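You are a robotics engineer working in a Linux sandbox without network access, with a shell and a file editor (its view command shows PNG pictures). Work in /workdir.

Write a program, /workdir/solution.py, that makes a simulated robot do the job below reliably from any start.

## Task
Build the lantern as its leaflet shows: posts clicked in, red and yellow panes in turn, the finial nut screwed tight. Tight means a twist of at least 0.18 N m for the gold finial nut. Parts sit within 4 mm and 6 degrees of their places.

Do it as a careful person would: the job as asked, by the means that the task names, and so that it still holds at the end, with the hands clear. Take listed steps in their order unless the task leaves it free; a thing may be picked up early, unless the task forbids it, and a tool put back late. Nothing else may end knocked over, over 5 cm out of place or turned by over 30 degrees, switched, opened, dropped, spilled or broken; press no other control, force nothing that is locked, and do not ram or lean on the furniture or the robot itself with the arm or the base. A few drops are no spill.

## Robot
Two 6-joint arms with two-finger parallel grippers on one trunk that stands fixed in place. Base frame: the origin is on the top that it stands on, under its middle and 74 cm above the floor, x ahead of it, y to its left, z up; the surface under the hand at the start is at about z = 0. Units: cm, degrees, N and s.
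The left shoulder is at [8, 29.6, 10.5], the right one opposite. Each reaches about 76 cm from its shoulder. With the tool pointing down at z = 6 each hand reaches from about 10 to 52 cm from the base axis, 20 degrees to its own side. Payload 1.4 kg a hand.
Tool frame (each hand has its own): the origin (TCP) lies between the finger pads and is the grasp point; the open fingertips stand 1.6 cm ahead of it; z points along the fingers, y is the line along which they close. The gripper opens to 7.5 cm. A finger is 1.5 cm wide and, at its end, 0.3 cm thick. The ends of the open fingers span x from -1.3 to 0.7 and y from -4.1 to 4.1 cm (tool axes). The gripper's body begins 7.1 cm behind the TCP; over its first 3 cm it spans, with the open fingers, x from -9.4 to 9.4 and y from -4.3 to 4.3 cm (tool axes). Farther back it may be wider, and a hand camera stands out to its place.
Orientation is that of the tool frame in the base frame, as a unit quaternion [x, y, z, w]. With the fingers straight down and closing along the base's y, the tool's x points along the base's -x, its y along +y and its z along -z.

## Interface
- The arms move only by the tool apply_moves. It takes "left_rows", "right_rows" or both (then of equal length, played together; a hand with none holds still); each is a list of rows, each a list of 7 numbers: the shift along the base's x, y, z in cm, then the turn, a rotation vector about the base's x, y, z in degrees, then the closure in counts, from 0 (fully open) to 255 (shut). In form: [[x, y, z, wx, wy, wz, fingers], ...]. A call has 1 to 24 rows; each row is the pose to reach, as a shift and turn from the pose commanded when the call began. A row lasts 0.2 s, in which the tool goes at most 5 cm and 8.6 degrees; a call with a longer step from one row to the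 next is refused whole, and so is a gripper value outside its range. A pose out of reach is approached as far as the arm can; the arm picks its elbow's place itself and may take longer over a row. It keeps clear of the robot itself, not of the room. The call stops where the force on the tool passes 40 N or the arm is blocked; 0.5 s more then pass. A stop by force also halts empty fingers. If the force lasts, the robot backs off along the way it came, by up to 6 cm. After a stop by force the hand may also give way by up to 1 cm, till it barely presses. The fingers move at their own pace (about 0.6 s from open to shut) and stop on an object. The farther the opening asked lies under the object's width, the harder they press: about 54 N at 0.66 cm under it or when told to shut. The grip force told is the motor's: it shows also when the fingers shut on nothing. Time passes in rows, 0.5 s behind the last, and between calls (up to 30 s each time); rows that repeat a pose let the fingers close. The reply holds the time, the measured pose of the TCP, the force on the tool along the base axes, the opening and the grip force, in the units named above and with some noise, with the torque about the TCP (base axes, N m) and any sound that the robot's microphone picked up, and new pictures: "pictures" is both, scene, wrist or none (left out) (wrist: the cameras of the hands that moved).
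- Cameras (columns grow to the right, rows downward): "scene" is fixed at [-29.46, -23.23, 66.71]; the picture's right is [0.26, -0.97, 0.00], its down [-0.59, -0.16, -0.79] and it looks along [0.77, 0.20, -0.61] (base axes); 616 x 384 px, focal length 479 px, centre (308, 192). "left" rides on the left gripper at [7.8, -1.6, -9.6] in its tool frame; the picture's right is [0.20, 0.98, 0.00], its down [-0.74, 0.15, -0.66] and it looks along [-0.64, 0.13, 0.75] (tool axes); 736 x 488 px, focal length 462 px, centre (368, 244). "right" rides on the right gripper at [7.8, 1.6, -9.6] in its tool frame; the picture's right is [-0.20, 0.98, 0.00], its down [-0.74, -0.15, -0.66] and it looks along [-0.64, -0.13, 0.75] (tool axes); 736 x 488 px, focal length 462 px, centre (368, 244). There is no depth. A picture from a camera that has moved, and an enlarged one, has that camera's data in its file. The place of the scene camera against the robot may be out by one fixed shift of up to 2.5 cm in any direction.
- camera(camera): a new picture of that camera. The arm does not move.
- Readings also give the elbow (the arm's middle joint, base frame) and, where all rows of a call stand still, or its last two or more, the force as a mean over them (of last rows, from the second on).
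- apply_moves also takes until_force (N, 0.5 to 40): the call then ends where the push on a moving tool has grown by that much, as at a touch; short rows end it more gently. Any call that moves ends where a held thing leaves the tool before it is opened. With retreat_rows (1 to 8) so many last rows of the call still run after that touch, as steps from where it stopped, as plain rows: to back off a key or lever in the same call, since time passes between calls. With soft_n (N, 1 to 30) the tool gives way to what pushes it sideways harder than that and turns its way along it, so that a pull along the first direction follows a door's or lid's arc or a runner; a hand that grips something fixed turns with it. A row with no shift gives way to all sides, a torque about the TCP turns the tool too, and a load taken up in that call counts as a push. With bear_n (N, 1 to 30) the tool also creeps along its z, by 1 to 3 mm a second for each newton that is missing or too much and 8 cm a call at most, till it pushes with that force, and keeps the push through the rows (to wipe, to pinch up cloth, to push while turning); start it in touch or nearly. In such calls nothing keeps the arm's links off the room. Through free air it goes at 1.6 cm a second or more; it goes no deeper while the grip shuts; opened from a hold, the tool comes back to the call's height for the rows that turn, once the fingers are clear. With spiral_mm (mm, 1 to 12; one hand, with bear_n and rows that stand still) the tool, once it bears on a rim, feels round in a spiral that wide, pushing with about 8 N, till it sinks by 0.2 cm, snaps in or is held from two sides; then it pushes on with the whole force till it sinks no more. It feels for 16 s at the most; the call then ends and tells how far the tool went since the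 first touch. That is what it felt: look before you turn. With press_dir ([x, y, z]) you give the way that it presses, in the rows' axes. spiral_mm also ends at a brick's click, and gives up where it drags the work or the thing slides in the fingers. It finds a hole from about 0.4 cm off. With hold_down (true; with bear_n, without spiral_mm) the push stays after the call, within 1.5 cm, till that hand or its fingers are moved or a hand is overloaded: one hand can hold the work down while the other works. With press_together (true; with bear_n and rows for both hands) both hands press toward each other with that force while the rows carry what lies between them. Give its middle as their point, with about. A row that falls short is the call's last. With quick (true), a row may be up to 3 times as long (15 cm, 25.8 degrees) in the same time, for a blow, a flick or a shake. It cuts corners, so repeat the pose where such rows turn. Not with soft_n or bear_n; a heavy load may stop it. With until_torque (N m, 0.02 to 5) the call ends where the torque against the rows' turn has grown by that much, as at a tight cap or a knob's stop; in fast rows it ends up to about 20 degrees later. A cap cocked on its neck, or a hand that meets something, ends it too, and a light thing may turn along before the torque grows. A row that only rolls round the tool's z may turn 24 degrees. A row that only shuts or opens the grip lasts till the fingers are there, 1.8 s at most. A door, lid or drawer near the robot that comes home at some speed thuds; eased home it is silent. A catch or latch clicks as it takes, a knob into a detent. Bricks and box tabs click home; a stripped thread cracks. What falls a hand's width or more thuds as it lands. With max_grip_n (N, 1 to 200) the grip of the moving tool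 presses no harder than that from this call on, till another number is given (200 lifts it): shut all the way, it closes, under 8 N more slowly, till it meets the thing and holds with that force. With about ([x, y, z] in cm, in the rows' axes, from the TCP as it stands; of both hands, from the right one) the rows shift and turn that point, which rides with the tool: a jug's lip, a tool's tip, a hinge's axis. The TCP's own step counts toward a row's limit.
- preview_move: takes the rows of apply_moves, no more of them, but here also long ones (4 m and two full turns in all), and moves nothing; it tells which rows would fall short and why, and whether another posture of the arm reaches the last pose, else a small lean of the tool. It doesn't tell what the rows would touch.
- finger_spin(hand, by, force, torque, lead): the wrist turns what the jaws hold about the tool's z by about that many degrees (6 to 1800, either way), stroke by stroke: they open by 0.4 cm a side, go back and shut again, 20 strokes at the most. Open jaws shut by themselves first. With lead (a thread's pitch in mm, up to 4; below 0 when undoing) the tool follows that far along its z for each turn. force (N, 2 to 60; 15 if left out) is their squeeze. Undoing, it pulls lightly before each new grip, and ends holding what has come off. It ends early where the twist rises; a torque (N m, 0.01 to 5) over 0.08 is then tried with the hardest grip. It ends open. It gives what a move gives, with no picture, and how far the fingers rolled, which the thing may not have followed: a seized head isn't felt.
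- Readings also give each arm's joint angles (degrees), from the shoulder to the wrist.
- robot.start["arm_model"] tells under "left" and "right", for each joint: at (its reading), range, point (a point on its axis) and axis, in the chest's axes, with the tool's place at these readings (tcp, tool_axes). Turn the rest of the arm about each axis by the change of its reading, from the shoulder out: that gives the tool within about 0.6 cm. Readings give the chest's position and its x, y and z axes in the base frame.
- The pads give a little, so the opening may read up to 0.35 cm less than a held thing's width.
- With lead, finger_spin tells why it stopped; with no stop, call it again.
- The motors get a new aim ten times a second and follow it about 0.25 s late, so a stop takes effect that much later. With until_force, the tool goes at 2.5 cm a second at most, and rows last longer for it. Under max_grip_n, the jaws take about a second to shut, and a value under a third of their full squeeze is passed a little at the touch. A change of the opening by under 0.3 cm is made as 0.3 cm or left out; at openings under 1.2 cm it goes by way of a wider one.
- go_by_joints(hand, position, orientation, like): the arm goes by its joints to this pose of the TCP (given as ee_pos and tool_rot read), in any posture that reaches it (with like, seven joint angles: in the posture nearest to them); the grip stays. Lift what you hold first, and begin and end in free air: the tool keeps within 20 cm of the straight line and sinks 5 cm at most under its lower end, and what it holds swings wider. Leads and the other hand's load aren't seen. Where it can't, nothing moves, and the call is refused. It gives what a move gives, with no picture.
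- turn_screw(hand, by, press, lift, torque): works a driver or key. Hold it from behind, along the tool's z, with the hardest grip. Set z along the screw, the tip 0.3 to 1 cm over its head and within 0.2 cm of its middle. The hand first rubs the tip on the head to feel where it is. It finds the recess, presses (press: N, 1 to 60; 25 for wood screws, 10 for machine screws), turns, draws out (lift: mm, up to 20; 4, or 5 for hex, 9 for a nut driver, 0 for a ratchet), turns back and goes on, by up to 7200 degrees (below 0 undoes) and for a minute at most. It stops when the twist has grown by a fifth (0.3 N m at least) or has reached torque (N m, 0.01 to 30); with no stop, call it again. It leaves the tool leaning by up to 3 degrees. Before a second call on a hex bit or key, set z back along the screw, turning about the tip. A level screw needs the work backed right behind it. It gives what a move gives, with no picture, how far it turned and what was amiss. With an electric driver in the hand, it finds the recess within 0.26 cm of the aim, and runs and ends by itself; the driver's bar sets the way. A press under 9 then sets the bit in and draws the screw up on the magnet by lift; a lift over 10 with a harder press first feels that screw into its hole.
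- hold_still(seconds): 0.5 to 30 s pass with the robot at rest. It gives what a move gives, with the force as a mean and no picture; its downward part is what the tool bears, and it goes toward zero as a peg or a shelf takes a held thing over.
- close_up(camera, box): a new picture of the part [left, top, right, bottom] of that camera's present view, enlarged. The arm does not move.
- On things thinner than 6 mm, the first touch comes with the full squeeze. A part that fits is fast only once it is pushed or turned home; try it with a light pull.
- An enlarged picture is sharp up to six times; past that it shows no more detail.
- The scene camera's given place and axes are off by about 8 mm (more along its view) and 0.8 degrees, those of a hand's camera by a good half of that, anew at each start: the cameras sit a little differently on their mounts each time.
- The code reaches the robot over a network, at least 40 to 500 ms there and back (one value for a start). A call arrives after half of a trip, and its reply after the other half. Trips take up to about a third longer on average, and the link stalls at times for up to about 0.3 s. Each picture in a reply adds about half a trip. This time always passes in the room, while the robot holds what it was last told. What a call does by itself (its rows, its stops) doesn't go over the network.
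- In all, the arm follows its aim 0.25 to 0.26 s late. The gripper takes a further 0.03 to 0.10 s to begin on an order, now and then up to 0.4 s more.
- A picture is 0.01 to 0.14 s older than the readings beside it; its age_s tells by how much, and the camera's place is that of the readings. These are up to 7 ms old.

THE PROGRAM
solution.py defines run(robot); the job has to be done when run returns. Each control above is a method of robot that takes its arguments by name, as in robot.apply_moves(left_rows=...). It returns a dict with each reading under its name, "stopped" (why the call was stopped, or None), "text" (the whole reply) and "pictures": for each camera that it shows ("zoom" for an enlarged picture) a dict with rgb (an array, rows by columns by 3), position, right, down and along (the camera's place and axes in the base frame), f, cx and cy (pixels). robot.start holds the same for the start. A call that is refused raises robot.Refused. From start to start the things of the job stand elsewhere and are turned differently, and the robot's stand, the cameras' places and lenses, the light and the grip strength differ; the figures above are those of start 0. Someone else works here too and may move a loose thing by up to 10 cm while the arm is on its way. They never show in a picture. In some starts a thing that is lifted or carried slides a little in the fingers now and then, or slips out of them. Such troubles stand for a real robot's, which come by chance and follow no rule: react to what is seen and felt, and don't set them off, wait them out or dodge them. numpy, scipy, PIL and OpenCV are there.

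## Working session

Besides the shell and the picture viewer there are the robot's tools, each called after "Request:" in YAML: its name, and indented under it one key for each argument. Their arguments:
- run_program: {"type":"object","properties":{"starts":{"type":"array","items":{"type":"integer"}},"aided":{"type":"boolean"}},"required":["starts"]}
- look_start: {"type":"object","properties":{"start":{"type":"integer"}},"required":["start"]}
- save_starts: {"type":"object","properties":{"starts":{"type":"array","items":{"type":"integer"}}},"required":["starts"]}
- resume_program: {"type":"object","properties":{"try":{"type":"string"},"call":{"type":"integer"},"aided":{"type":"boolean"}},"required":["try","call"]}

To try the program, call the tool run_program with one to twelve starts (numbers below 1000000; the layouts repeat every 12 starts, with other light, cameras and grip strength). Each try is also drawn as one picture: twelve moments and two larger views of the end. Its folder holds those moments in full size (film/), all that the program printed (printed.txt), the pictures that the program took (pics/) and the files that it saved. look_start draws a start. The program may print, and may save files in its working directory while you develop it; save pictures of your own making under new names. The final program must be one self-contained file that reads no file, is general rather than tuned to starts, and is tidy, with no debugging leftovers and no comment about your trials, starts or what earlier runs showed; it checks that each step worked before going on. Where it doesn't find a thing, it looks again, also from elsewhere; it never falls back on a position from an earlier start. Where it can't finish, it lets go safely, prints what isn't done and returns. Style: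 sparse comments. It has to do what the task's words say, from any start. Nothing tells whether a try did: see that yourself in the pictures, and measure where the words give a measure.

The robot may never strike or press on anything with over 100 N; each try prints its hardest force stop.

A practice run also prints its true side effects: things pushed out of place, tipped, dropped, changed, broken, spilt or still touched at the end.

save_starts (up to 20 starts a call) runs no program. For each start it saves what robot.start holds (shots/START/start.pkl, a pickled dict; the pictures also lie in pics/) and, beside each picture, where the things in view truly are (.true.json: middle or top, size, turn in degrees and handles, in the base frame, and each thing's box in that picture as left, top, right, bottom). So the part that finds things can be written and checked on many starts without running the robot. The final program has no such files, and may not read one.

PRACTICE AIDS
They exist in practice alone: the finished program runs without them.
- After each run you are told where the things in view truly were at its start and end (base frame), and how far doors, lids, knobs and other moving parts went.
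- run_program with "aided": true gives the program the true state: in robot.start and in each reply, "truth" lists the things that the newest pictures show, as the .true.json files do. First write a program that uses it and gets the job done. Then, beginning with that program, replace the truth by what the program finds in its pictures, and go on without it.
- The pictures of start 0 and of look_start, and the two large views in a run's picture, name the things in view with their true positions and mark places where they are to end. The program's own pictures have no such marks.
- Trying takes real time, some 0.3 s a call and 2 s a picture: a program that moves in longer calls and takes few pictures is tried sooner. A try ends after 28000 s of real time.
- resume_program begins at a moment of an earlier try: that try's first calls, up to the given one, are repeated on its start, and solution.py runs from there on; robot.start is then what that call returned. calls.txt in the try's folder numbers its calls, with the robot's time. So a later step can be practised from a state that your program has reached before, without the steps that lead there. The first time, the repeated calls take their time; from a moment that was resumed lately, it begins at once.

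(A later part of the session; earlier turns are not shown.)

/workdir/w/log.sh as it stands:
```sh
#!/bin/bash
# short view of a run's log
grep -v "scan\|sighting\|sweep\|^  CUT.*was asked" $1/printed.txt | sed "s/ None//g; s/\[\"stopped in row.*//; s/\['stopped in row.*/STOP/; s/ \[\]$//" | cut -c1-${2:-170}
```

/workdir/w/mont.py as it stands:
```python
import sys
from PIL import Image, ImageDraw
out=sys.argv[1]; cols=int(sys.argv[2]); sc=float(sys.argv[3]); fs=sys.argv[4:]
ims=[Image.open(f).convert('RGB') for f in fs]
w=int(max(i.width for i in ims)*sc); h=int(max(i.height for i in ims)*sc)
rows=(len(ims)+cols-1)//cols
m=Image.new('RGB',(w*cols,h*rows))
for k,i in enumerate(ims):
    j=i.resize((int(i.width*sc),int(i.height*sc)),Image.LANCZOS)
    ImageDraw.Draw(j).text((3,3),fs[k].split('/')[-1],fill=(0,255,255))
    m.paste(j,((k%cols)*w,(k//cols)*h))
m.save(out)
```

View /workdir/runs/028_start119/film.png

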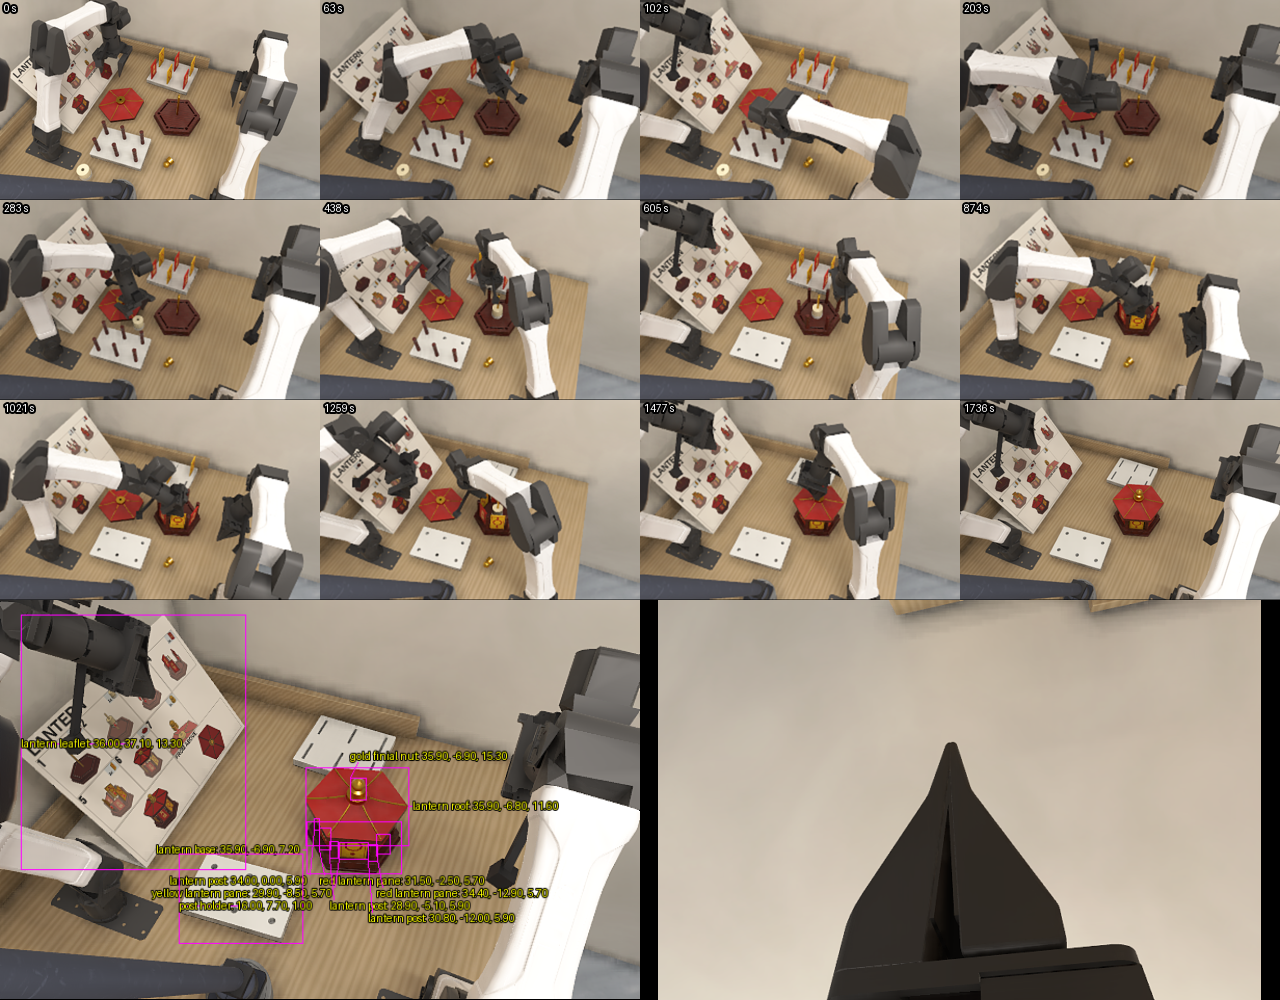

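```bash
cd /workdir; w/log.sh runs/028_start119 200 | awk '/^YELLOW  \[29.3/,/^YELLOW  \[ 39.9/' | cut -c1-200 | head -120; w/log.sh runs/028_start119 200 | head -40
```

```text
YELLOW  [29.3 -8.4  1.1] 9.1 left lean 45.0 45.0
  [483] fix pane rack: 1.00:6 all 0.99:66 palm(3.4,0.4) pane rack(0.3,0.2)
  [486] fix pane rack: 1.00:25 all 0.99:105 palm(0.4,0.1) pane rack(0.1,0.1)
  [490] closed left lag [-1.8 -0.9 -0.8] F [-3.8  1.3  0.7] tq [ 0.02 -0.04  0.  ] w 0.33
  watch 200 13.2 [[ 12. -29.  24.]] [  7. -19. 118.  82.   9. -16.]
  [496] fix base: 0.88:83/0.86:77 all 0.84:409 | 0.86:105/0.67:54 all 0.84:296 palm(3.4,0.2) palm(2.8,0.8) yellow(1.0,2.6) base(0.3,0.1)
  [502] fix base: 0.84:97/0.53:18 all 0.85:366 | 0.71:110/0.93:40 all 0.83:286 palm(1.1,0.1) palm(0.2,0.2) yellow(1.9,1.2) base(0.2,0.1)
  miss [0.16 1.69]
  [506] lower 0.7 at [0.04 0.15 0.94] left lag [ 1.1  3.8 -2. ] F [-0.3 -0.5  2.6] tq [ 0.14  0.02 -0.06] w 0.33
  [507] lower -0.1 at [ 0.04 -0.24  0.53] left lag [1.3 1.4 4. ] F [-0.6  3.9  9.1] tq [0.31 0.12 0.01] w 0.33
  [512] before slid: 0.86:91/0.48:47 all 0.83:386 | 0.71:109/0.71:44 all 0.78:284 palm(1.1,0.2) palm(0.3,0.1) yellow(5.7,3.9) base(0.5,0.1)
  [512] fix base: 0.86:91/0.58:39 all 0.85:378 | 0.69:109/0.95:36 all 0.82:276 palm(1.2,0.2) palm(0.5,0.1) yellow(1.7,0.5) base(0.5,0.1)
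  miss [0.58 3.01]
  [516] fix base: 0.89:85/0.71:30 all 0.88:357 | 0.82:111/0.96:56 all 0.89:298 palm(0.4,0.1) palm(0.5,0.0) yellow(0.8,0.5) base(0.2,0.1)
  miss [0.2  0.89]
  [519] lower 0.7 at [-0.06 -0.08  1.19] left lag [0.5 0.9 1.4] F [-0.7  1.6  7.2] tq [ 0.31  0.13 -0.03] w 0.33
  [523] fix base: 0.87:85/0.86:26 all 0.89:346 | 0.83:103/1.00:11 all 0.83:239 palm(1.8,0.2) palm(0.8,0.1) yellow(1.1,0.6) base(0.6,0.1)
  miss [0.21 0.52]
  [527] lower 0.7 at [-0.09 -0.22  1.36] left lag [-0.6  0.7  1.4] F [1.  0.3 7.1] tq [ 0.32  0.11 -0.05] w 0.33
  [531] fix base: 0.90:81/0.95:51 all 0.90:381 | 0.83:109/0.98:48 all 0.90:285 palm(1.6,0.1) palm(0.4,0.1) yellow(3.2,1.4) base(0.7,0.0)
  miss [0.21 1.63]
  [535] lower 0.7 at [ 0.16 -0.17  1.22] left lag [0.8 0.2 2.9] F [-0.8  1.   6.4] tq [0.28 0.12 0.03] w 0.33
  [539] fix base: 0.90:81/0.93:26 all 0.89:332 | 0.84:109/0.94:31 all 0.89:266 palm(1.2,0.1) palm(0.4,0.1) yellow(1.6,1.1) base(0.4,0.0)
  miss [0.13 1.2 ]
  [543] lower 0.7 at [ 0.02 -0.16  1.3 ] left lag [0.7 1.4 2.9] F [-1.9  3.2  7. ] tq [0.35 0.12 0.  ] w 0.33
Setback: the yellow does not go in
  review base 0.83 [0.1 0.2] [1.  0.9 1.  0.6 0.5 0.9 0.7 1.  0.9 0.9]
  review pane rack 0.94 [0.2 0.2] [1.  0.9]
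  review post rack 0.84 [0.2 0. ]
  review roof 0.94 [0.2 0. ]
  review nut 0.87 [0.1 0.4]
CHECKPOINT 569 t=974
  watch 212 13.6 [[ 14. -27.  26.]] [  1. -15. 110.  82.  24. -13.]
  [574] fix base: 0.92:75/0.99:74 all 0.86:361 | 0.85:154/1.00:68 all 0.93:493 palm(3.4,0.3) palm(2.1,0.4) yellow(1.2,0.8) base(0.2,0.1)
  [582] fix base: 0.96:74/1.00:23 all 0.88:306 | 0.84:170/1.00:21 all 0.87:468 palm(2.0,0.3) palm(1.0,0.2) yellow(1.0,0.4) base(0.7,0.2)
  miss [0.16 0.36]
  [586] lower 0.7 at [-0.01 -0.12  1.33] left lag [ 1.2 -1.2  6.7] F [0.1 1.4 7.4] tq [0.28 0.16 0.  ] w 0.33
  [591] fix base: 0.88:76/0.98:47 all 0.88:348 | 0.73:173/0.93:58 all 0.86:525 palm(0.9,0.2) palm(0.4,0.2) yellow(3.5,1.5) base(0.2,0.1)
  miss [0.37 1.97]
  [595] lower 0.7 at [0.05 0.09 1.21] left lag [1.6 1.8 3.8] F [0.1 0.  6.1] tq [0.29 0.13 0.02] w 0.33
  [599] fix base: 0.99:71/0.75:35 all 0.88:312 | 0.85:170/0.97:38 all 0.88:485 palm(0.8,0.1) palm(0.1,0.1) yellow(0.9,0.3) base(0.0,0.0)
  miss [0.17 0.16]
  [602] lower 0.7 at [ 0.13 -0.17  1.37] left lag [ 1.4 -1.9  7.9] F [0.  1.9 7. ] tq [0.28 0.12 0.01] w 0.33
  [607] fix base: 0.97:71/0.60:51 all 0.84:330 | 0.84:171/0.93:76 all 0.90:538 palm(0.6,0.1) palm(0.5,0.0) yellow(3.0,1.9) base(0.1,0.1)
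  miss [0.18 1.74]
  [611] lower 0.7 at [ 0.18 -0.22  1.37] left lag [ 2.1 -1.1  4.6] F [-1.1  0.8  6.2] tq [0.35 0.1  0.01] w 0.33
  [614] fix base: 0.95:65/0.67:44 all 0.82:304 | 0.85:170/0.96:76 all 0.90:535 palm(0.4,0.2) palm(0.2,0.1) yellow(2.3,1.3) base(0.1,0.1)
  miss [0.06 1.23]
  [618] lower 0.7 at [ 0.01 -0.15  1.28] left lag [ 0.2 -0.8  7. ] F [-1.   2.6  8.3] tq [ 0.4   0.15 -0.01] w 0.33
Setback: the yellow does not go in
  review base 0.82 [0.2 0.2] [0.9 0.9 1.  0.3 0.5 1.  0.6 1.  0.8 0.9]
  review pane rack 0.98 [0.1 0.1] [1. 1.]
  review post rack 0.82 [0.1 0.1]
  review roof 0.94 [0.2 0.1]
  review nut 0.83 [0.2 0.2]
CHECKPOINT 645 t=1101
  watch 219 13.8 [[ 14. -29.  25.]] [  8. -17. 110.  82.  34. -32.]
  [651] fix base: 0.91:66/1.00:76 all 0.89:343 | 0.89:110/1.00:59 all 0.93:330 palm(3.7,0.3) palm(3.3,0.4) yellow(2.1,0.3) base(0.4,0.1)
  [658] fix base: 0.98:65/0.91:22 all 0.86:266 | 0.96:111/1.00:56 all 0.93:332 palm(2.1,0.2) palm(1.0,0.1) yellow(2.1,0.9) base(0.6,0.1)
  miss [0.21 1.11]
  [662] lower 0.7 at [ 0.27 -0.07  1.34] left lag [0.7 1.8 4.3] F [-1.5  1.9  4.2] tq [0.21 0.03 0.01] w 0.33
  [667] fix base: 0.98:65/0.58:52 all 0.81:301 | 0.96:110/1.00:58 all 0.93:331 palm(0.3,0.1) palm(0.2,0.1) yellow(2.4,1.5) base(0.0,0.0)
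  miss [0.16 1.44]
  [671] lower 0.7 at [-0.08 -0.1   1.17] left lag [-0.5  2.8  4.9] F [-1.4  3.9  5.9] tq [0.34 0.14 0.03] w 0.33
  [676] fix base: 0.98:61/0.77:34 all 0.88:270 | 0.98:108/1.00:57 all 0.93:326 palm(0.2,0.0) palm(0.1,0.0) yellow(2.4,1.5) base(0.0,0.0)
  miss [0.03 1.74]
  [680] lower 0.7 at [ 0.02 -0.22  1.41] left lag [0.  2.6 6. ] F [-1.3  3.   7.1] tq [ 0.3   0.1  -0.02] w 0.33
  [685] fix base: 0.98:59/0.98:52 all 0.89:271 | 0.91:115/0.98:55 all 0.91:335 palm(1.0,0.1) palm(0.5,0.1) yellow(3.6,2.0) base(0.4,0.1)
  miss [0.17 1.9 ]
  [689] lower 0.7 at [ 0.09 -0.05  1.26] left lag [0.3 4.3 4. ] F [-2.7  4.1  4.4] tq [0.32 0.08 0.02] w 0.33
  [690] lower -0.1 at [ 0.09 -0.37  0.06] left lag [1.  0.7 5.2] F [ 0.  -0.3  2.8] tq [-0.05  0.    0.01] w 0.33
  [694] fix base: 0.96:46 all 0.88:251 | 0.76:116 all 0.87:326 palm(1.4,0.2) palm(0.7,0.1) base(0.1,0.1)
  confirm yellow [ 0.95 38.9 ] 0.18 2.0
CHECKPOINT 694 t=1160
YELLOW  [ 39.9 -11.    1.1] 7.9 right lean 45.0 45.0
mount left [  0.79 204.12]
mount right [  0.98 206.32]
calib 0.76 [0.21 0.8 ]
CHECKPOINT 47 t=113
Setback: no way to grasp the ring and bring it in
  review base 0.94 [0.1 0.1]
  review pane rack 0.95 [0.1 0.2] [0.9 0.9 1.  0.9 1. ]
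  review post rack 0.87 [0.  0.1] [1.  0.9 0.9 1.  0.7 0.8]
  review roof 0.94 [0.1 0. ]
  review ring 0.7 [0.2 4.6]
  review nut 0.86 [0.4 0.1]
CHECKPOINT 67 t=176
Setback: no way to grasp the ring and bring it in
  review base 0.93 [0.1 0.1]
  review pane rack 0.97 [0.2 0.1] [1. 1. 1. 1. 1. 1.]
  review post rack 0.87 [0.3 0. ] [0.9 0.9 0.9 0.9 0.9 1. ]
  review roof 0.95 [0.3 0. ]
  review ring 0.67 [0.2 4. ]
  review nut 0.77 [0.1 0.2]
CHECKPOINT 88 t=240
RING DETOUR [26.  6.  0.] -5.4 left lean 25.0 25.0
  [91] glance ring: 0.97:102 all 0.97:102 palm(2.1,0.7) ring(0.1,0.0)
  [93] fix ring: 1.00:150 all 1.00:150 palm(3.1,0.6) ring(0.2,0.0)
  [96] fix ring: 0.82:151 all 0.82:151 palm(0.5,0.1) ring(0.3,0.0)
  [100] closed left lag [-0.3 -0.4  0.2] F [ 0.2 -1.7  0.2] tq [0.03 0.04 0.  ] w 4.0
  [104] lower -0.1 at [-0.1   0.04  0.07] left lag [-1.8  2.3  4.2] F [0.1 1.6 8.8] tq [ 0.14  0.14 -0.02] w 4.0
CHECKPOINT 106 t=283
RING  [35.4 -6.8  2.6] 7.3 left lean 25.0 25.0
  [110] glance ring: 1.00:125 all 1.00:125 palm(2.9,0.2) ring(0.2,0.0)
  [112] fix ring: 1.00:117 all 1.00:117 palm(4.6,0.1) ring(0.2,0.0)
  [115] fix ring: 1.00:118 all 1.00:118 palm(1.7,0.1) ring(0.8,0.0)
  [117] closed left lag [ 0.2 -0.3 -1.1] F [0.4 0.4 0.5] tq [0.   0.   0.05] w 4.03
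  watch 115 14.3 [[ 48. -29.  20.]] [   2.    7.   93.   48.   59. -109.]
  [123] fix base: 0.92:357/0.79:130 all 0.89:488 | 0.91:97/0.67:27 all 0.86:124 palm(3.4,0.5) palm(5.7,0.3) ring(0.7,0.9) base(0.7,0.1)
  [127] fix base: 0.86:371/0.80:127 all 0.85:499 | 0.90:95/0.70:29 all 0.86:124 palm(1.3,0.2) palm(0.4,0.2) ring(0.2,0.2) base(0.4,0.1)
  miss [0.16 0.57]
  [131] lower 10.9 at [ 0.02  0.06 10.77] left lag [-0.9  0.5  0.3] F [ 1.8 -5.8  2.6] tq [ 0.06  0.04 -0.02] w 4.03
  [132] lower -0.1 at [-0.16 -0.08  0.22] left lag [-2.1 -1.4  3. ] F [ 0.1 -0.4  2.2] tq [ 0.07 -0.05 -0.03] w 4.03
  [136] fix base: 0.98:403 all 0.98:481 | 0.95:68 all 0.96:94 palm(2.8,0.5) palm(2.8,0.7) base(0.6,0.2)
  confirm ring [  1.   103.77] 0.27 1.1
```

```bash
cd /workdir; d=runs/028_start119; python3 w/mont.py /tmp/m.png 2 1 $d/f0599_0_fix_base.jpg $d/f0599_1_fix_base.jpg $d/f0685_0_fix_base.jpg $d/f0685_1_fix_base.jpg; cat src/e_plan.py
```

```text
# ------------------------------------------------------ grasps and regrasps

class Hold:
    """One way to grip a part. Pinches: height on the part, offset across it, depth along the fingers, merit.

    final: whether it will do for the lantern. low: whether the fingertips have to feel for the table.
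    """

    def __init__(self, pinches, width, opening, grip, leans=(-65, 65), headings=(0,), liked=10, final=True, rolls=(0,), low=False):
        self.width, self.opening, self.grip, self.final, self.low = width, opening, grip, final, low
        found = [(pose((x, 0, z), pointing(a, lean)) @ pose((0, 0, -depth), rz(roll)), merit - abs(lean - liked) / 15 - abs(roll) / 5)
                 for z, x, depth, merit in pinches for lean in range(leans[0], leans[1] + 1, 5) for a in headings for roll in rolls]
        self.poses, self.merit = (np.array(column) for column in zip(*found))
        self.height = pinches[0][0]


PANE_HOLDS = [Hold([(z, x, 0.4, merit - abs(x) / 2) for z, merit in ((8.1, 0), (8.7, -1.5)) for x in (-1.2, -0.6, 0, 0.6, 1.2)],
                   0.39, 2.4, 40),
              Hold([(7.9, 0, 0.3, 0)], 5.06, 6.8, 12, headings=(90,), final=False),
              Hold([(7.9, 0, 1.6, -3)], 5.06, 6.8, 20, (-115, 115), (90,), final=False, low=True)]
HOLDS = {"post": [Hold([(7.9, 0, 0.1, 0)], 1.35, 3.4, 200), Hold([(6, 0, 1.15, -3)], 1.25, 3.4, 200, (-115, 115), final=False, low=True)],
         "red": PANE_HOLDS, "yellow": PANE_HOLDS,
         "ring": [Hold([(3.2, 0, 0.7, 0), (3.7, 0, 0.9, -1)], 4, 6.4, 20)],
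         "roof": [Hold([(3.3, 0, 0.9, 0)], 3.7, 6, 200, headings=(0, 15, 30, 45))],
         "nut": [Hold([(0.9, 0, 1.2, 0), (1.1, 0, 1.1, -0.5)], 2.7, 4.6, 200, (10, 35), liked=20),
                 Hold([(0.9, 0, 1.2, 5)], 2.8, 5.2, 30, (-140, 140), final=False, liked=0, rolls=(-16, 0, 16))]}
TURNS = {"post": 36, "red": 2, "yellow": 2, "ring": 36, "roof": 6, "nut": 36}
FIRST_TURN, LIFTS = 60, pose([(0, 0, 1.5), (0, 0, 3)])
Plan = namedtuple("Plan", "score arm hold grasp pick place seat")


def alike(kind):
    """The turns about a part's axis that change nothing."""
    return pose(R=rz(np.arange(TURNS[kind]) * 360 / TURNS[kind]))


def backed(T, cm):
    return T @ pose((0, 0, -cm))


def weakest(*scores):
    """A chain's score: near that of its weakest link, but the others count a little."""
    return 2 - 3 * np.logaddexp.reduce(-np.array(scores) / 3)


class Seat:
    """A place for a part, on a holder or on the table.

    way: shifts from there on the way in. mouth: how much higher the part rests if it misses.
    poses: the part's allowed poses in the seat's frame. settled: the pose that it takes once let go.
    turns: angles through which the hand has to turn the part there.
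    """

    def __init__(self, kind, holder, T, way, mouth=0, poses=None, settled=None, turns=()):
        self.kind, self.holder, self.node = kind, holder, Node(None, T, holder)
        self.way, self.mouth, self.settled, self.turns = np.array(way, float), mouth, settled, turns
        self.part, self.loose = None, False
        self.poses = alike(kind) if poses is None else poses

    def takes(self, part):
        """Whether the seat is empty and made for such a part; a rack's slots take panes of either colour."""
        return not self.part and (part.kind == self.kind or part.kind == "yellow" and self.holder.kind == "pane rack")

    def twin(self):
        """The same place, as a stopover."""
        return Seat(self.kind, self.holder, self.node.T, self.way, self.mouth)

    def shifts(self):
        return self.way @ self.holder.world()[:3, :3].T if self.holder else self.way

    def moves(self):
        return [*pose(self.shifts()), *(orbit(np.eye(4), self.node.place, a) for a in self.turns)]


def lantern_seats(base, arms):
    """The places of the parts, in the order of the leaflet. Slots near a shoulder come first, as they may need a stopover."""
    seats = [Seat("ring", base, pose((0, 0, DECK)), [(0, 0, 13.5), (0, 0, 12.2)], ROD_TOP - DECK)]
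    seats += [Seat("post", base, pose(R=rz(a)) @ pose((CIRCLE, 0, 1.4)), [(0, 0, 3.2), (0, 0, 1.6)], 1.2)
              for a in range(0, 360, 60)]
    for kind, first in (("red", 30), ("yellow", 90)):
        slots = [Seat(kind, base, pose(R=rz(a)) @ pose((APOTHEM, 0, 1.1), rz(90)),
                      [rz(a) @ (2.6, 0, 2.5), (0, 0, 2.3), (0, 0, 1.9)], 1.5) for a in range(first, 360, 120)]
        seats += sorted(slots, key=lambda slot: min(norm(slot.node.place - arm.root) for arm in arms))
    return seats + [Seat("roof", base, pose((0, 0, ROOF_SEAT)), [(0, 0, 6.2), (0, 0, 4.6)], 3.65),
                    Seat("nut", base, pose((0, 0, ROD_TOP - 0.3)), [(0, 0, 2.2), (0, 0, 0.9)], 0.3,
                         turns=(30, -30, -FIRST_TURN))]


def rack_seats(rack):
    if rack.kind == "post rack":
        return [Seat("post", rack, pose((x, y, 0.8)), [(0, 0, 3.2), (0, 0, 1.6)], 1.2) for x in (-3.5, 3.5) for y in (-7, 0, 7)]
    return [Seat("red", rack, pose((x, y, 0.5)), [(0, 0, 3.5), (0, 0, 1.9)], 1.5) for x in (-4.3, 4.3) for y in (-7.5, 0, 7.5)]


class Planner:
    """Chooses arm and grasp, and where no single grasp will do, a place to set the part down in between."""

    def __init__(self, room, part):
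        self.room, self.part = room, part

    def ease(self, arm, hold, T, moves):
        """For tool poses T that hold the part, how easy it is to come, hold and leave; -inf where it can't."""
        stages = [(T, hold.opening, 0), (backed(T, 2.5), hold.opening, 0.3), (backed(T, 5), hold.opening, 0.5)]
        stages += [(T, hold.width, 0.25)] + [(move @ T, hold.width, 0) for move in moves]
        solved, other = [arm.solve(S) for S, _, _ in stages], self.room.other(arm)
        parked = [other.solve(other.parking())[0]]
        room, bent = np.min([r for _, r in solved], 0), np.abs(solved[0][0])
        ok = np.nonzero((room > 1) & (bent[..., 0] < 1.65) & (bent[..., 4] < 1.25) & (T[..., 2, 2] < -0.2))
        gap = np.full(len(ok[0]), 1.2)
        for k, ((q, _), (_, width, more)) in enumerate(zip(solved, stages)):
            live = gap > -0.6
            if live.any():
                gap[live] = np.minimum(gap[live], arm.clearance(q[ok][live], width, False, [self.part], parked[:k == 2]) - more)
        score, last_resort = np.full(room.shape, -np.inf), (gap < 0.05) | (room[ok] < 3)
        score[ok] = np.where(gap > -0.6, 3 * gap + np.minimum(room[ok], 12) / 4 - bent[ok][:, 4] - 10 * last_resort, -np.inf)
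        return score

    def options(self, poses, moves=LIFTS, among=None, final=False):
        """For each arm and hold: the ease of each grasp with the part in the best of these poses, and the tool's pose."""
        found = {}
        for arm in self.room.arms:
            for hold in HOLDS[self.part.kind]:
                T = poses[None] @ hold.poses[:, None]
                score = np.full(T.shape[:2], -np.inf)
                wanted = np.isfinite(among[arm, hold][0]) if among else np.ones(len(T), bool)
                if wanted.any() and (hold.final or not final):
                    score[wanted] = self.ease(arm, hold, T[wanted], moves)
                found[arm, hold] = score.max(1), T[np.arange(len(T)), score.argmax(1)]
        return found

    def as_held(self, arm, hold, seat):
        """The best way into a seat with the grasp that the hand has now."""
        T = seat.node.world() @ seat.poses @ inv(self.part.T)
        score = self.ease(arm, hold, T, seat.moves())
        return Plan(score.max(), arm, hold, None, None, T[score.argmax()], seat)

    def link(self, picks, places, seat):
        plans = []
        for (arm, hold), (a, pick) in picks.items():
            b, place = places[arm, hold]
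            score = hold.merit + a + b + arm.random.normal(0, self.room.whim, len(a))
            k = np.argmax(score)
            plans.append(Plan(score[k], arm, hold, hold.poses[k], pick[k], place[k], seat))
        return max(plans, key=lambda plan: plan.score)

    def into(self, seat, picks=None, final=False):
        return self.options(seat.node.world() @ seat.poses, seat.moves(), picks, final)

    def out_of(self, T):
        return self.options(T @ alike(self.part.kind))

    def in_place(self, seat):
        """The best grasp of the part as it sits in its seat."""
        picks = self.options(self.part.world() @ alike(self.part.kind), seat.moves()[1:], final=True)
        return self.link(picks, picks, seat)

    def direct(self, seat):
        self.picks = self.out_of(self.part.world())
        return self.link(self.picks, self.into(seat, self.picks, True), seat)

    def detour(self, seat, spares):
        """The first move of the best chain of two or three."""
        end, stops = self.into(seat, final=True), []
        for spare in spares:
            leave = self.out_of(spare.node.world() @ (spare.poses[0] if spare.settled is None else spare.settled))
            stops.append((self.link(self.picks, self.into(spare, self.picks), spare), leave, self.link(leave, end, seat).score))
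        chains = [(weakest(first.score, last), first) for first, _, last in stops]
        if max((score for score, _ in chains), default=-np.inf) < 2:
            for second, _, last in stops:
                if np.isfinite(last):
                    come = self.into(second.seat)
                    chains += [(weakest(first.score, self.link(leave, come, None).score, last) - 1, first) for first, leave, _ in stops]
        score, first = max(chains, key=lambda chain: chain[0], default=(-np.inf, None))
        return first and first._replace(score=score)

    def free_spots(self, n):
        """Places on the table with room round them, within easy reach."""
        room = self.room
        P = np.stack(np.meshgrid(np.arange(12, 54, 2.), np.arange(-36, 37, 2.), [0.5]), -1).reshape(-1, 3)
        gap = np.min([gap_to(t, P) - 2 * (extent([t])[:, 2].max() > 5) for t in room.things + room.fixed if t is not self.part], 0)
        gap = np.minimum(gap, -(P[:, :2] @ room.low_fence[:, :2].T + room.low_fence[:, 2]).max(1) - 2)
        reach = np.min([np.abs(norm(P[:, :2] - arm.root[:2], axis=1) - 31) for arm in room.arms], 0)
        score, spots = np.where(gap > 3, np.minimum(gap, 12) - np.maximum(reach - 7, 0) / 2, -np.inf), []
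        while len(spots) < n and np.isfinite(score.max()):
            spots.append(P[np.argmax(score)] * (1, 1, 0))
            score[norm(P - spots[-1], axis=1) < 7] = -np.inf
        return spots

    def table_seats(self, many, tilts=(90,)):
        """Places on the table; a post or pane is put down with one of these tilts, and comes to lie flat."""
        kind, seats, way = self.part.kind, [], [(0, 0, 3), (0, 0, 1)]
        for spot in self.free_spots(12 if many else 4):
            arm = min(self.room.arms, key=lambda arm: norm(spot - arm.root))
            turned = [pose(spot, rz(heading(arm.root - spot) + a)) for a in (range(0, 360, 40) if many else (0, 70, -70))]
            if kind in ("ring", "roof"):
                seats.append(Seat(kind, None, pose(spot), way))
            elif kind == "nut":
                tipped = [pose((0, 0, 1.37 * abs(np.sin(rad(t)))), rz(a) @ ry(t)) for t in (-26, 26) for a in range(0, 360, 15)]
                seats.append(Seat(kind, None, pose(spot), way, poses=np.array(tipped), settled=np.eye(4)))
                seats += [Seat(kind, None, T, way, poses=LYING[kind] @ TWOFOLD) for T in turned]
            else:
                poses = np.concatenate([pose(LYING[kind][:3, 3], ry(t - 90) @ LYING[kind][:3, :3]) @ TWOFOLD for t in tilts])
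                seats += [Seat(kind, None, T @ TWOFOLD[1], way, poses=poses, settled=LYING[kind]) for T in turned]
        return seats
```

View /tmp/m.png

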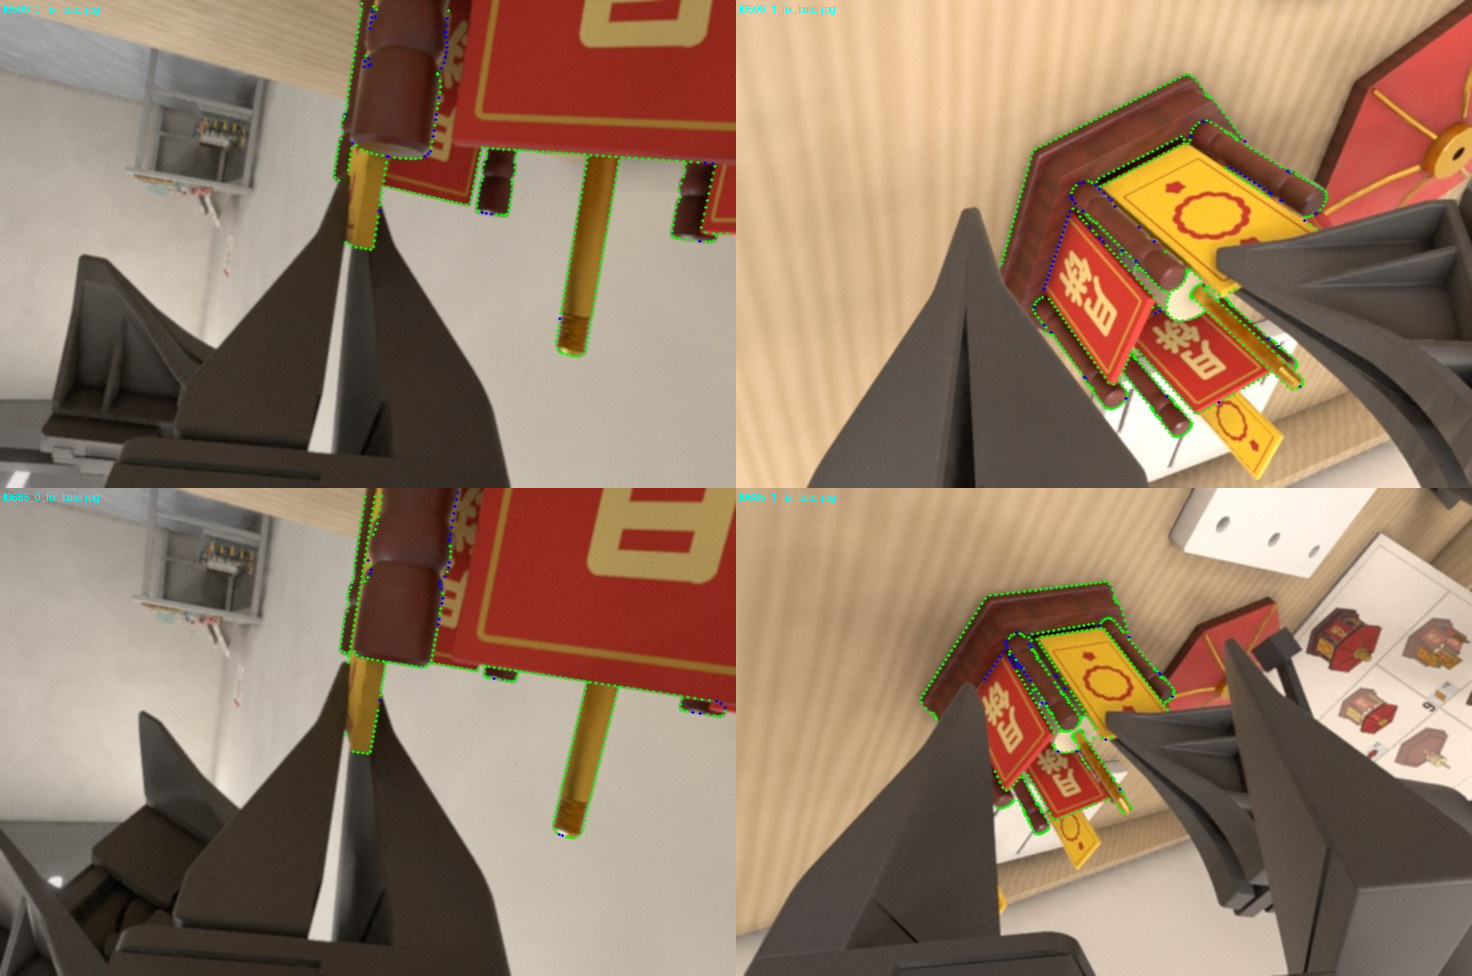

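```bash
cd /workdir; cat src/d_arm.py
```

```text
# ------------------------------------------------------------ keeping clear

# Upright bodies of each thing: half sizes in x and y, bottom, top, corner radius.
BULK = {
    "base": [(9.2, 9.2, 0, DECK, 9.2), (0.4, 0.4, 0, 14.3, 0.4)],
    "roof": [(9.2, 9.2, 0, 1.5, 9.2), (5.5, 5.5, 0, 2.1, 5.5), (3, 3, 0, 2.9, 3), (1.8, 1.8, 0, 3.7, 1.8)],
    "post": [(0.68, 0.68, 0, 9, 0.68)], "red": [(2.55, 0.2, 0, 9.1, 0)], "yellow": [(2.55, 0.2, 0, 9.1, 0)],
    "ring": [(2.07, 2.07, 0, 4.4, 2.07)], "nut": [(1.4, 1.4, 0, 3.7, 1.4)],
    "post rack": [(6, 9.5, 0, 2, 0)], "pane rack": [(8, 9.5, 0, 2, 0)],
    "trunk": [(5.3, 5.3, 0, 11, 5.3), (3, 3, 0, 150, 3)], "shoulder": [(5, 5, 0, 15, 5), (5.5, 10, 0, 1, 0)]}
PANE_BALLS = [(x, 0, z, 0.35) for x in np.linspace(-2.25, 2.25, 6) for z in np.linspace(0.35, 8.7, 8)]
CARGO = {kind: np.array(balls, float) for kind, balls in {
    "post": [(0, 0, z, 0.7) for z in np.linspace(0.7, 8.3, 9)], "red": PANE_BALLS, "yellow": PANE_BALLS,
    "ring": [(*p, 1) for p in lathe([(1, 1.2), (3.4, 1.2)], 6)], "nut": [(0, 0, 1, 1.5), (0, 0, 2.5, 1.2)],
    "roof": [(*p, 0.8) for p in np.r_[lathe([(0.7, 8.4)], 30), lathe([(0.7, 5.5), (0.7, 2.5)], 12)]]}.items()}
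FINGER_BALLS = np.array([
    (x, t / 2, z, max(t / 2, 0.25)) for z, back, front, t, n in [
        (1.35, -0.6, 0.3, 0.35, 3), (0.8, -1.1, 0.45, 0.45, 3), (0.2, -1.7, 0.45, 0.55, 4), (-0.5, -2.4, 0.35, 0.7, 4),
        (-1.3, -3.1, 0.2, 0.9, 4), (-2.2, -4, 0, 1.2, 4), (-3.2, -5, -0.2, 1.5, 4), (-4.3, -6.3, -0.4, 1.9, 4),
        (-5.6, -8.8, -0.6, 2.2, 5)] for x in np.linspace(back, front, n)])
HAND_BALLS = np.array([(x, y, -7.9, 1.7) for x in (-8, -5.6, -3.2, -0.8) for y in (-5, -2.6, 0, 2.6, 5)]
                      + [(-4.4, 0, z, 3.5) for z in (-11, -14, -17, -20)] + [(x, 0, -12, 1.5) for x in (1, 3.5, 6)])
EASY = rad([(-88, -50, 40, 5, -64, -111), (88, 50, 150, 82, 64, 111)])
LEVER = np.array([45, 42, 35, 22, 18, 12])


def gap_to(thing, P):
    """Distance of points from a thing's bodies."""
    X = np.abs(apply(inv(thing.world()), P.reshape(-1, 3)) + (0, 0, 100)) - (0, 0, 100)
    best = np.full(len(X), 99.)
    for hx, hy, z0, z1, r in BULK[thing.kind]:
        a, b = X[:, 0] - hx + r, X[:, 1] - hy + r
        side = np.hypot(np.maximum(a, 0), np.maximum(b, 0)) + np.minimum(np.maximum(a, b), 0) - r
        end = np.maximum(z0 - X[:, 2], X[:, 2] - z1)
        best = np.minimum(best, np.hypot(np.maximum(side, 0), np.maximum(end, 0)) + np.minimum(np.maximum(side, end), 0))
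    return best.reshape(P.shape[:-1])


def extent(things):
    """Corners of boxes round the things."""
    return np.concatenate([apply(t.world(), block(2 * hx, 2 * hy, z0, z1)) for t in things for hx, hy, z0, z1, _ in BULK[t.kind]])


def fence_round(points):
    return ConvexHull(np.asarray(points)[:, :2]).equations


class Room:
    """What is known to stand about, and the fences within which nothing else does."""

    def __init__(self, robot):
        self.arms = [Arm(robot, name, self) for name in HANDS]
        self.left, self.right = self.arms
        self.things, self.lost, self.seats = [], [], []
        self.fixed = [Node("trunk", np.eye(4))] + [Node("shoulder", pose(arm.root * (1, 1, 0))) for arm in self.arms]
        self.home = []
        for arm in self.arms:
            P, r = arm.balls(arm.q[None])
            self.home.append(np.concatenate([P[0] + r[:, None] * d for d in lathe([(0, 1)], 8)]))
        self.home = np.concatenate(self.home)
        self.kit, self.floor, self.whim = np.zeros((0, 3)), 14.3, 0
        self.widen([])

    def widen(self, things):
        """Takes the ground under these things into the fences."""
        for thing in things:
            hx, hy, _, _, r = BULK[thing.kind][0]
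            rim = lathe([(0, r + 2.5)], 12) if r else rounded(2 * hx + 5, 2 * hy + 5, 2.5, 0, 1)
            self.kit = np.r_[self.kit, apply(thing.world(), rim)]
        low = self.home[self.home[:, 2] < 20]
        self.low_fence = fence_round(np.r_[self.kit, low[low[:, 0] > 25], block(20, 52, 0, 1, (2, 0))])
        self.sides = self.kit[:, 1].min(initial=-43.5), self.kit[:, 1].max(initial=43.5)
        self.high_fence = fence_round(np.r_[self.kit, self.home, block(30, 78, 0, 1), block(1, 50, 0, 1, (58, 0))])

    def of(self, *kinds):
        return [t for t in self.things if t.kind in kinds]

    def family(self, thing):
        return [t for t in self.things if thing in t.chain()]

    def lose(self, part):
        """Notes that a part is not where it was thought to be."""
        part.attach(None)
        self.things.remove(part)
        self.lost.append(part)
        self.unseat(part)

    def unseat(self, part):
        for seat in self.seats:
            if seat.part is part:
                seat.part = None

    def other(self, arm):
        return self.right if arm is self.left else self.left

    def in_sight(self):
        return self.things + [n for arm in self.arms for n in (arm.hand, arm.camera, *arm.fingers)]


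# -------------------------------------------------------------------- arms

class Arm:
    """One arm. Its readings differ from the truth: `hand` is the best estimate of the true tool pose."""

    def __init__(self, robot, name, room):
        self.robot, self.name, self.room = robot, name, room
        self.root = np.add(robot.start["arm_model"][name]["point"][0], robot.start["chest position"])
        self.root[2] = robot.start["chest position"][2]
        self.hand = Node("palm", np.eye(4))
        self.fingers = [Node("finger", np.eye(4), self.hand) for _ in range(2)]
        self.zero, self.tool, self.shift, self.skew = np.zeros(6), np.eye(4), np.zeros(3), np.eye(3)
        self.held, self.span, self.closure = None, 0, 0
        self.lens = np.array([robot.start["pictures"][name][k] for k in ("cx", "cy", "f")])
        self.read(robot.start)
        self.command, self.ahead = self.reading.copy(), deg(self.q[0])
        self.mount = inv(self.reading) @ camera_pose(robot.start["pictures"][name])
        self.camera = Node("lens", self.mount, self.hand)
        self.random, self.clicked = np.random.default_rng(1), False

    def read(self, reply):
        get = lambda key: np.array(reply[f"{self.name}_{key}"], float)
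        self.reading = pose(get("ee_pos"), Rotation.from_quat(get("tool_rot")).as_matrix())
        self.width, self.force, self.torque = float(get("width")), get("contact_force"), get("ft_torque")
        self.put(inverse(self.root, self.reading)[0])
        for finger, s in zip(self.fingers, (1, -1)):
            finger.T = pose((0, s * self.width / 2, 0), np.diag([1., s, 1]))

    def put(self, q):
        self.q, self.hand.T = q, self.true(q)[0]

    def true(self, q):
        T, joints = forward(self.root, q + self.zero)
        T = T @ self.tool
        return pose(T[..., :3, 3] + self.shift, self.skew @ T[..., :3, :3]), joints

    def trust(self):
        """Keeps what a fit found about the hand's pose."""
        T = self.true(self.q)[0]
        self.shift = self.shift + self.hand.place - T[:3, 3]
        self.skew = expm(logm(self.hand.T[:3, :3] @ T[:3, :3].T @ self.skew))

    def solve(self, T):
        return inverse(self.root, pose(T[..., :3, 3] - self.shift, self.skew.T @ T[..., :3, :3]) @ inv(self.tool), self.zero)

    def to_read(self, T):
        """What the readings will show when the tool is truly at T."""
        return forward(self.root, self.solve(T)[0])[0]

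    def balls(self, q, width=None, cargo=True):
        """Balls that fill the arm and what it carries; the arm's own big ones come first."""
        T, joints = self.true(q)
        width = self.width if width is None else width
        F = FINGER_BALLS + (0, width / 2, 0, 0)
        local = [[(*self.mount[:3, 3] - 1.2 * self.mount[:3, 2], 2.6)], HAND_BALLS, F, F * (1, -1, 1, 1)]
        if cargo and self.held:
            local.append(np.c_[apply(self.held.T, CARGO[self.held.kind][:, :3]), CARGO[self.held.kind][:, 3]])
        local = np.concatenate(local)
        shoulder, elbow, pitch, wrist = joints
        limbs = [a + s * (b - a) for a, b, ss in ((shoulder, elbow, (0.5, 0.75, 1)), (elbow, pitch, (0.2, 0.4, 0.6, 0.8, 1)),
                                                  (pitch, wrist, (0.5, 1))) for s in ss]
        limbs.append(wrist + 6.5 * unit(np.cross(wrist - pitch, np.cross(UP, shoulder - self.root))))
        P = np.concatenate([np.stack(limbs, -2), apply(T, local[:, :3])], -2)
        return P, np.r_[np.full(len(limbs), 4.), local[:, 3]]

    def clearance(self, q, width=None, cargo=True, skip=(), beside=None):
        """For each posture the room around the arm in cm, less a share that grows away from the fingertips.

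        beside: postures of the other arm to reckon with, if not its present one.
        """
        P, r = self.balls(q, width, cargo)
        room, big = self.room, r > 1.45
        grown = r + 0.8 * big
        gap = P[..., 2] - room.floor + 0.5 * (r < 0.27)
        for thing in room.things + room.fixed:
            if thing not in skip and self.hand not in thing.chain():
                E = extent([thing])
                near = (np.abs(P - (E.max(0) + E.min(0)) / 2) < np.ptp(E, axis=0) / 2 + grown[:, None] + 4).all(-1)
                gap[near] = np.minimum(gap[near], gap_to(thing, P[near]))
        low, high = (-(P[..., :2] @ f[:, :2].T + f[:, 2]).max(-1) for f in (room.low_fence, room.high_fence))
        fence = np.minimum(high, np.maximum(low + np.maximum(P[..., 2] - 8, 0) / 3, P[..., 2] - 21)) + 2
        fence[:, :3] = 99
        elbow_in = np.minimum(P[:, 2, 1] - room.sides[0], room.sides[1] - P[:, 2, 1])
        wrist_out = ((P[:, 9] - self.root) * turn(2, q[:, 0])[:, :, 0]).sum(1)
        gap = np.minimum(gap, fence) - grown
        gap = np.min([np.where(big | (gap > 0), gap, 10 * gap).min(-1), 4 * (elbow_in - 6.3), wrist_out - 6], 0)
        other = room.other(self)
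        for posture in [other.q] if beside is None else beside:
            Q, s = other.balls(posture[None])
            mine, theirs = (np.flatnonzero((k > 1.75) | (np.arange(len(k)) % 4 == 0)) for k in (r, s))
            between = cdist(P[:, mine].reshape(-1, 3), Q[0, theirs]) - s[theirs]
            gap = np.minimum(gap, (between.min(1).reshape(len(q), -1) - r[mine]).min(1) - 2.5)
        return gap

    def connect(self, ends):
        """Postures from one end to the other, clear of everything and high where they can be; or None."""
        tight = np.minimum(self.clearance(ends) - 0.25, 1.5)

        def free(a, b):
            q = a + np.linspace(0, 1, int(norm((b - a) * LEVER) / 1.3) + 2)[:, None] * (b - a)
            need = np.minimum(1.5, (tight + 0.12 * norm((q[:, None] - ends) * LEVER, axis=2)).min(1))
            return all((self.clearance(q[k::3]) > need[k::3]).all() for k in range(min(3, len(q))))

        if norm((ends[1] - ends[0]) * LEVER) < 12 and free(*ends):
            return ends
        for scatter in (0.25, 0.5):
            s = np.clip(self.random.uniform(-0.3, 1.3, (400, 1)), 0, 1).repeat(6, 1)
            s[::3, 0] = self.random.permutation(s[::3, 0])
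            q = ends[0] + s * (ends[1] - ends[0]) + self.random.normal(0, scatter, (400, 6)) * self.random.uniform(0.1, 1, (400, 1))
            q = np.clip(q, LOW + 0.08, HIGH - 0.08)[(np.abs(q[:, 4]) < 1.3) & (q[:, 2] > 0.6)]
            q = np.r_[ends, q[self.clearance(q) > 2]]
            low = np.clip(16.5 - self.lowest(q), 0, 12) / 3
            cost = (norm((q[:, None] - q) * LEVER, axis=2) + 3) * (1 + np.maximum(low[:, None], low))
            checked = set()
            for _ in range(40):
                before = dijkstra(cost, indices=1, return_predecessors=True)[1]
                if before[0] < 0:
                    break
                path = [0]
                while path[-1] != 1:
                    path.append(before[path[-1]])
                for a, b in zip(path, path[1:]):
                    if (a, b) not in checked and not free(q[a], q[b]):
                        cost[a, b] = cost[b, a] = 0
                        break
                    checked.add((a, b))
                else:
                    return q[path]

    def way_out(self, q):
        """Short steps from a posture to one that is high up and has room around it."""
        way, gap = [q], self.clearance(q[None])[0]
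        while len(way) < 25 and (gap < 2.5 or self.lowest(way[-1][None])[0] < 16):
            q = way[-1] + 2 * unit(self.random.normal(size=(80, 6))) / LEVER
            room = deg(np.minimum(q - LOW, HIGH - q).min(1))
            gaps = np.minimum(self.clearance(q), self.clearance((q + way[-1]) / 2) + 0.2)
            score = np.where((gaps > min(gap - 0.05, 1.5)) & (room > 2), 2 * np.minimum(gaps, 3) + self.lowest(q), -np.inf)
            if not np.isfinite(score.max()):
                break
            way.append(q[np.argmax(score)])
            gap = gaps[np.argmax(score)]
        return np.array(way)

    def route(self, goal):
        path = self.connect(np.array([self.q, goal]))
        if path is None:
            out, back = self.way_out(self.q), self.way_out(goal)
            path = self.connect(np.array([out[-1], back[-1]]))
            if path is None:
                raise Trouble(f"no clear way for the {self.name} arm")
            path = np.r_[out[:-1], path, back[-2::-1]]
        return path

    def play(self, poses, **options):
        """Runs the commanded poses as rows; tells whether all of them ran."""
        for i in range(0, len(poses), 24):
            part = poses[i:i + 24]
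            rows = [[*(T[:3, 3] - self.command[:3, 3]).tolist(), *deg(logm(T[:3, :3] @ self.command[:3, :3].T)).tolist(),
                     self.closure] for T in part]
            self.reply = self.robot.apply_moves(**{self.name + "_rows": rows}, **options)
            for arm in self.room.arms:
                arm.read(self.reply)
            self.clicked |= any(word in self.reply["text"] for word in ("snap", "click"))
            cut = bool(self.reply["stopped"]) or "out of reach" in self.reply["text"]
            cm, degrees = apart(self.reading, part[-1])
            lost = cut or cm > 2.5 or degrees > 8 or "now the measured" in self.reply["text"]
            self.command = self.reading.copy() if lost else part[-1].copy()
            if self.held and self.closure == 255 and self.width < self.span / 2:
                part, self.held = self.held, None
                self.room.lose(part)
                raise Trouble(f"the {part.kind} slipped out of the fingers")
            if cut:
                on_cut(self)  #D
                return False
        return True

    def travel(self, T, midway=None, path=None):
        """Through free air to the true pose T. midway is called before the hand comes down among the things."""
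        if apart(self.hand.T, T)[0] > 12:
            self.shift, self.skew = np.zeros(3), np.eye(3)
        goal, room = self.solve(T)
        if room < 0:
            raise Trouble(f"out of the {self.name} arm's reach")
        path, q = self.route(goal) if path is None else path, []
        path[0], path[-1], self.command = self.q, goal, self.reading.copy()
        for a, b in zip(path, path[1:]):
            fine = forward(self.root, a + np.linspace(0, 1, 41)[:, None] * (b - a))[0]
            steps = np.array([apart(A, B) for A, B in zip(fine, fine[1:])]).max(0) * 40
            n = int(max(steps / (3.6, 7.5))) + 1
            q += list(a + np.arange(1, n + 1)[:, None] / n * (b - a))
        k = max(np.flatnonzero(self.lowest(np.array(q)) > 11.5), default=-1) + 1
        poses = forward(self.root, np.array(q))[0]
        for leg, then in ((poses[:k], midway), (poses[k:], None)) if midway and 0 < k < len(q) else ((poses, None),):
            if not self.play(leg):
                raise Trouble(f"the {self.name} arm was stopped on its way")
            if then:
                then()

    def travel_to_one(self, poses, midway=None):
        """To the first of these poses that there is a way to; tells whether there was one."""
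        for _ in range(3):
            if not len(poses):
                break
            try:
                path = self.route(self.solve(poses[0])[0])
            except Trouble:
                poses = poses[norm(poses[:, :3, 3] - poses[0, :3, 3], axis=1) > 8]
            else:
                self.travel(poses[0], midway, path)
                return True
        return False

    def parking(self):
        return pose(self.root * (1, 1, 0) + rz(self.ahead) @ (21, 0, 33), pointing(self.ahead, 45))

    def rise(self):
        """Straight up from the start pose, and into parking."""
        self.slide(pose(self.hand.place * (1, 1, 0) + (0, 0, 18.5), pointing(0, 16)))
        self.park()

    def park(self):
        if apart(self.hand.T, self.parking())[0] > 3:
            self.travel(self.parking())
        if not self.held and self.closure < 255:
            self.jaws(0)

    def slide(self, T, step=1.5, **options):
        """Straight to the true pose T."""
        goal = self.to_read(T)
        cm, degrees = apart(self.command, goal)
        return self.play(line(self.command, goal, int(max(cm / step, degrees / 6)) + 1), **options)

    def nudge(self, d, step=1.5, **options):
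        """Shifts the commanded pose."""
        return self.play(line(self.command, shifted(self.command, d), int(norm(d) / step) + 1), **options)

    def swing(self, T, centre, degrees, **options):
        """Round an upright axis, to the true pose T turned by so many degrees."""
        angles = np.linspace(self.turned(T), degrees, int(abs(degrees - self.turned(T)) / 7) + 2)[1:]
        return self.play(self.to_read(orbit(T, centre, angles)), **options)

    def turned(self, T):
        return deg(logm(self.hand.T[:3, :3] @ T[:3, :3].T)[2])

    def lag(self):
        """How much higher the tool stands than it is told to."""
        return self.reading[2, 3] - self.command[2, 3]

    def settle(self, T, within=0.08, tries=3):
        """To the true pose T, making up for the joints' give."""
        for _ in range(tries):
            goal = self.to_read(T)
            miss, twist = goal[:3, 3] - self.reading[:3, 3], logm(goal[:3, :3] @ self.reading[:3, :3].T)
            if norm(miss) < within and deg(norm(twist)) < 1:
                break
            aim = pose(self.command[:3, 3] + miss, expm(twist) @ self.command[:3, :3])
            self.play(line(self.command, aim, int(max(norm(miss), deg(norm(twist)) / 4)) + 1))

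    def jaws(self, width, **options):
        self.closure = int(round(255 * np.clip(1 - width / 7.5, 0, 1)))
        self.play([self.command], **options)

    def look(self, around=None):
        """A picture from the hand's camera, enlarged round some points if they are given."""
        if around is not None:
            C = apply(inv(self.camera.world()), around)
            uv = self.lens[:2] + self.lens[2] * C[:, :2] / np.maximum(C[:, 2:], 1)
            size = 2 * self.lens[:2]
            half = size / 2 * np.clip(((np.ptp(uv, axis=0) + 30) / size).max(), 0.2, 1)
            middle = np.clip((uv.min(0) + uv.max(0)) / 2, half, size - half)
            if half[0] < 0.4 * size[0]:
                box = np.r_[np.ceil(middle - half), np.floor(middle + half)].astype(int).tolist()
                return View(self.robot.close_up(camera=self.name, box=box)["pictures"]["zoom"], self.camera)
        return View(self.robot.camera(camera=self.name)["pictures"][self.name], self.camera)

    def sees(self, T, points, wide=False):
        """For each pose of the hand, which points are in its picture and not behind its shut or wide open fingers."""
        C = apply(inv(T @ self.camera.T), points)
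        u, v = np.moveaxis(self.lens[:2] + self.lens[2] * C[..., :2] / np.maximum(C[..., 2:], 1), -1, 0)
        edge = np.where(np.abs(u - 368) < 85, 410, 140) if wide else np.minimum(150 + np.abs(u - 380), 420)
        return (C[..., 2] > 3) & (u > 30) & (u < 700) & (v > 30) & (v < edge)

    def lowest(self, q):
        P, r = self.balls(q)
        return (P[..., 2] - r).min(1)

    def lookouts(self, point):
        """Some postures from which the point is in the picture."""
        q = self.random.uniform(*EASY, (30000, 6))
        T = self.true(q)[0]
        seen = (self.sees(T, [point]) | self.sees(T, [point], True))[:, 0]
        return q[seen & (T[:, 2, 3] > 5) & (T[:, 0, 3] > 0) & (norm(T[:, :3, 3] - point, axis=1) < 48)][:2000]

    def viewpoints(self, point, distances=(24, 34), pixel=(368, 120), sway=(90, 20), n=3000):
        """Reachable, clear poses from which the point shows near this pixel."""
        rnd = self.random
        R = (pointing(heading(point - self.root) + rnd.uniform(-100, 100, n), rnd.uniform(-30, 60, n))
             @ turn(0, rnd.normal(0, 0.25, n)))
        uv = (np.array(pixel) + rnd.uniform(-1, 1, (n, 2)) * sway - self.lens[:2]) / self.lens[2]
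        sight = apply(self.camera.T, unit(np.c_[uv, np.ones(n)]) * rnd.uniform(*distances, (n, 1)))
        T = pose(point - np.einsum("nij,nj->ni", R, sight), R)
        q, room = self.solve(T)
        ok = (room > 6) & (np.abs(q[:, 4]) < 1.2)
        T, q = T[ok], q[ok]
        ok = self.clearance(q) > 2 if len(q) else []
        return T[ok], q[ok]
```

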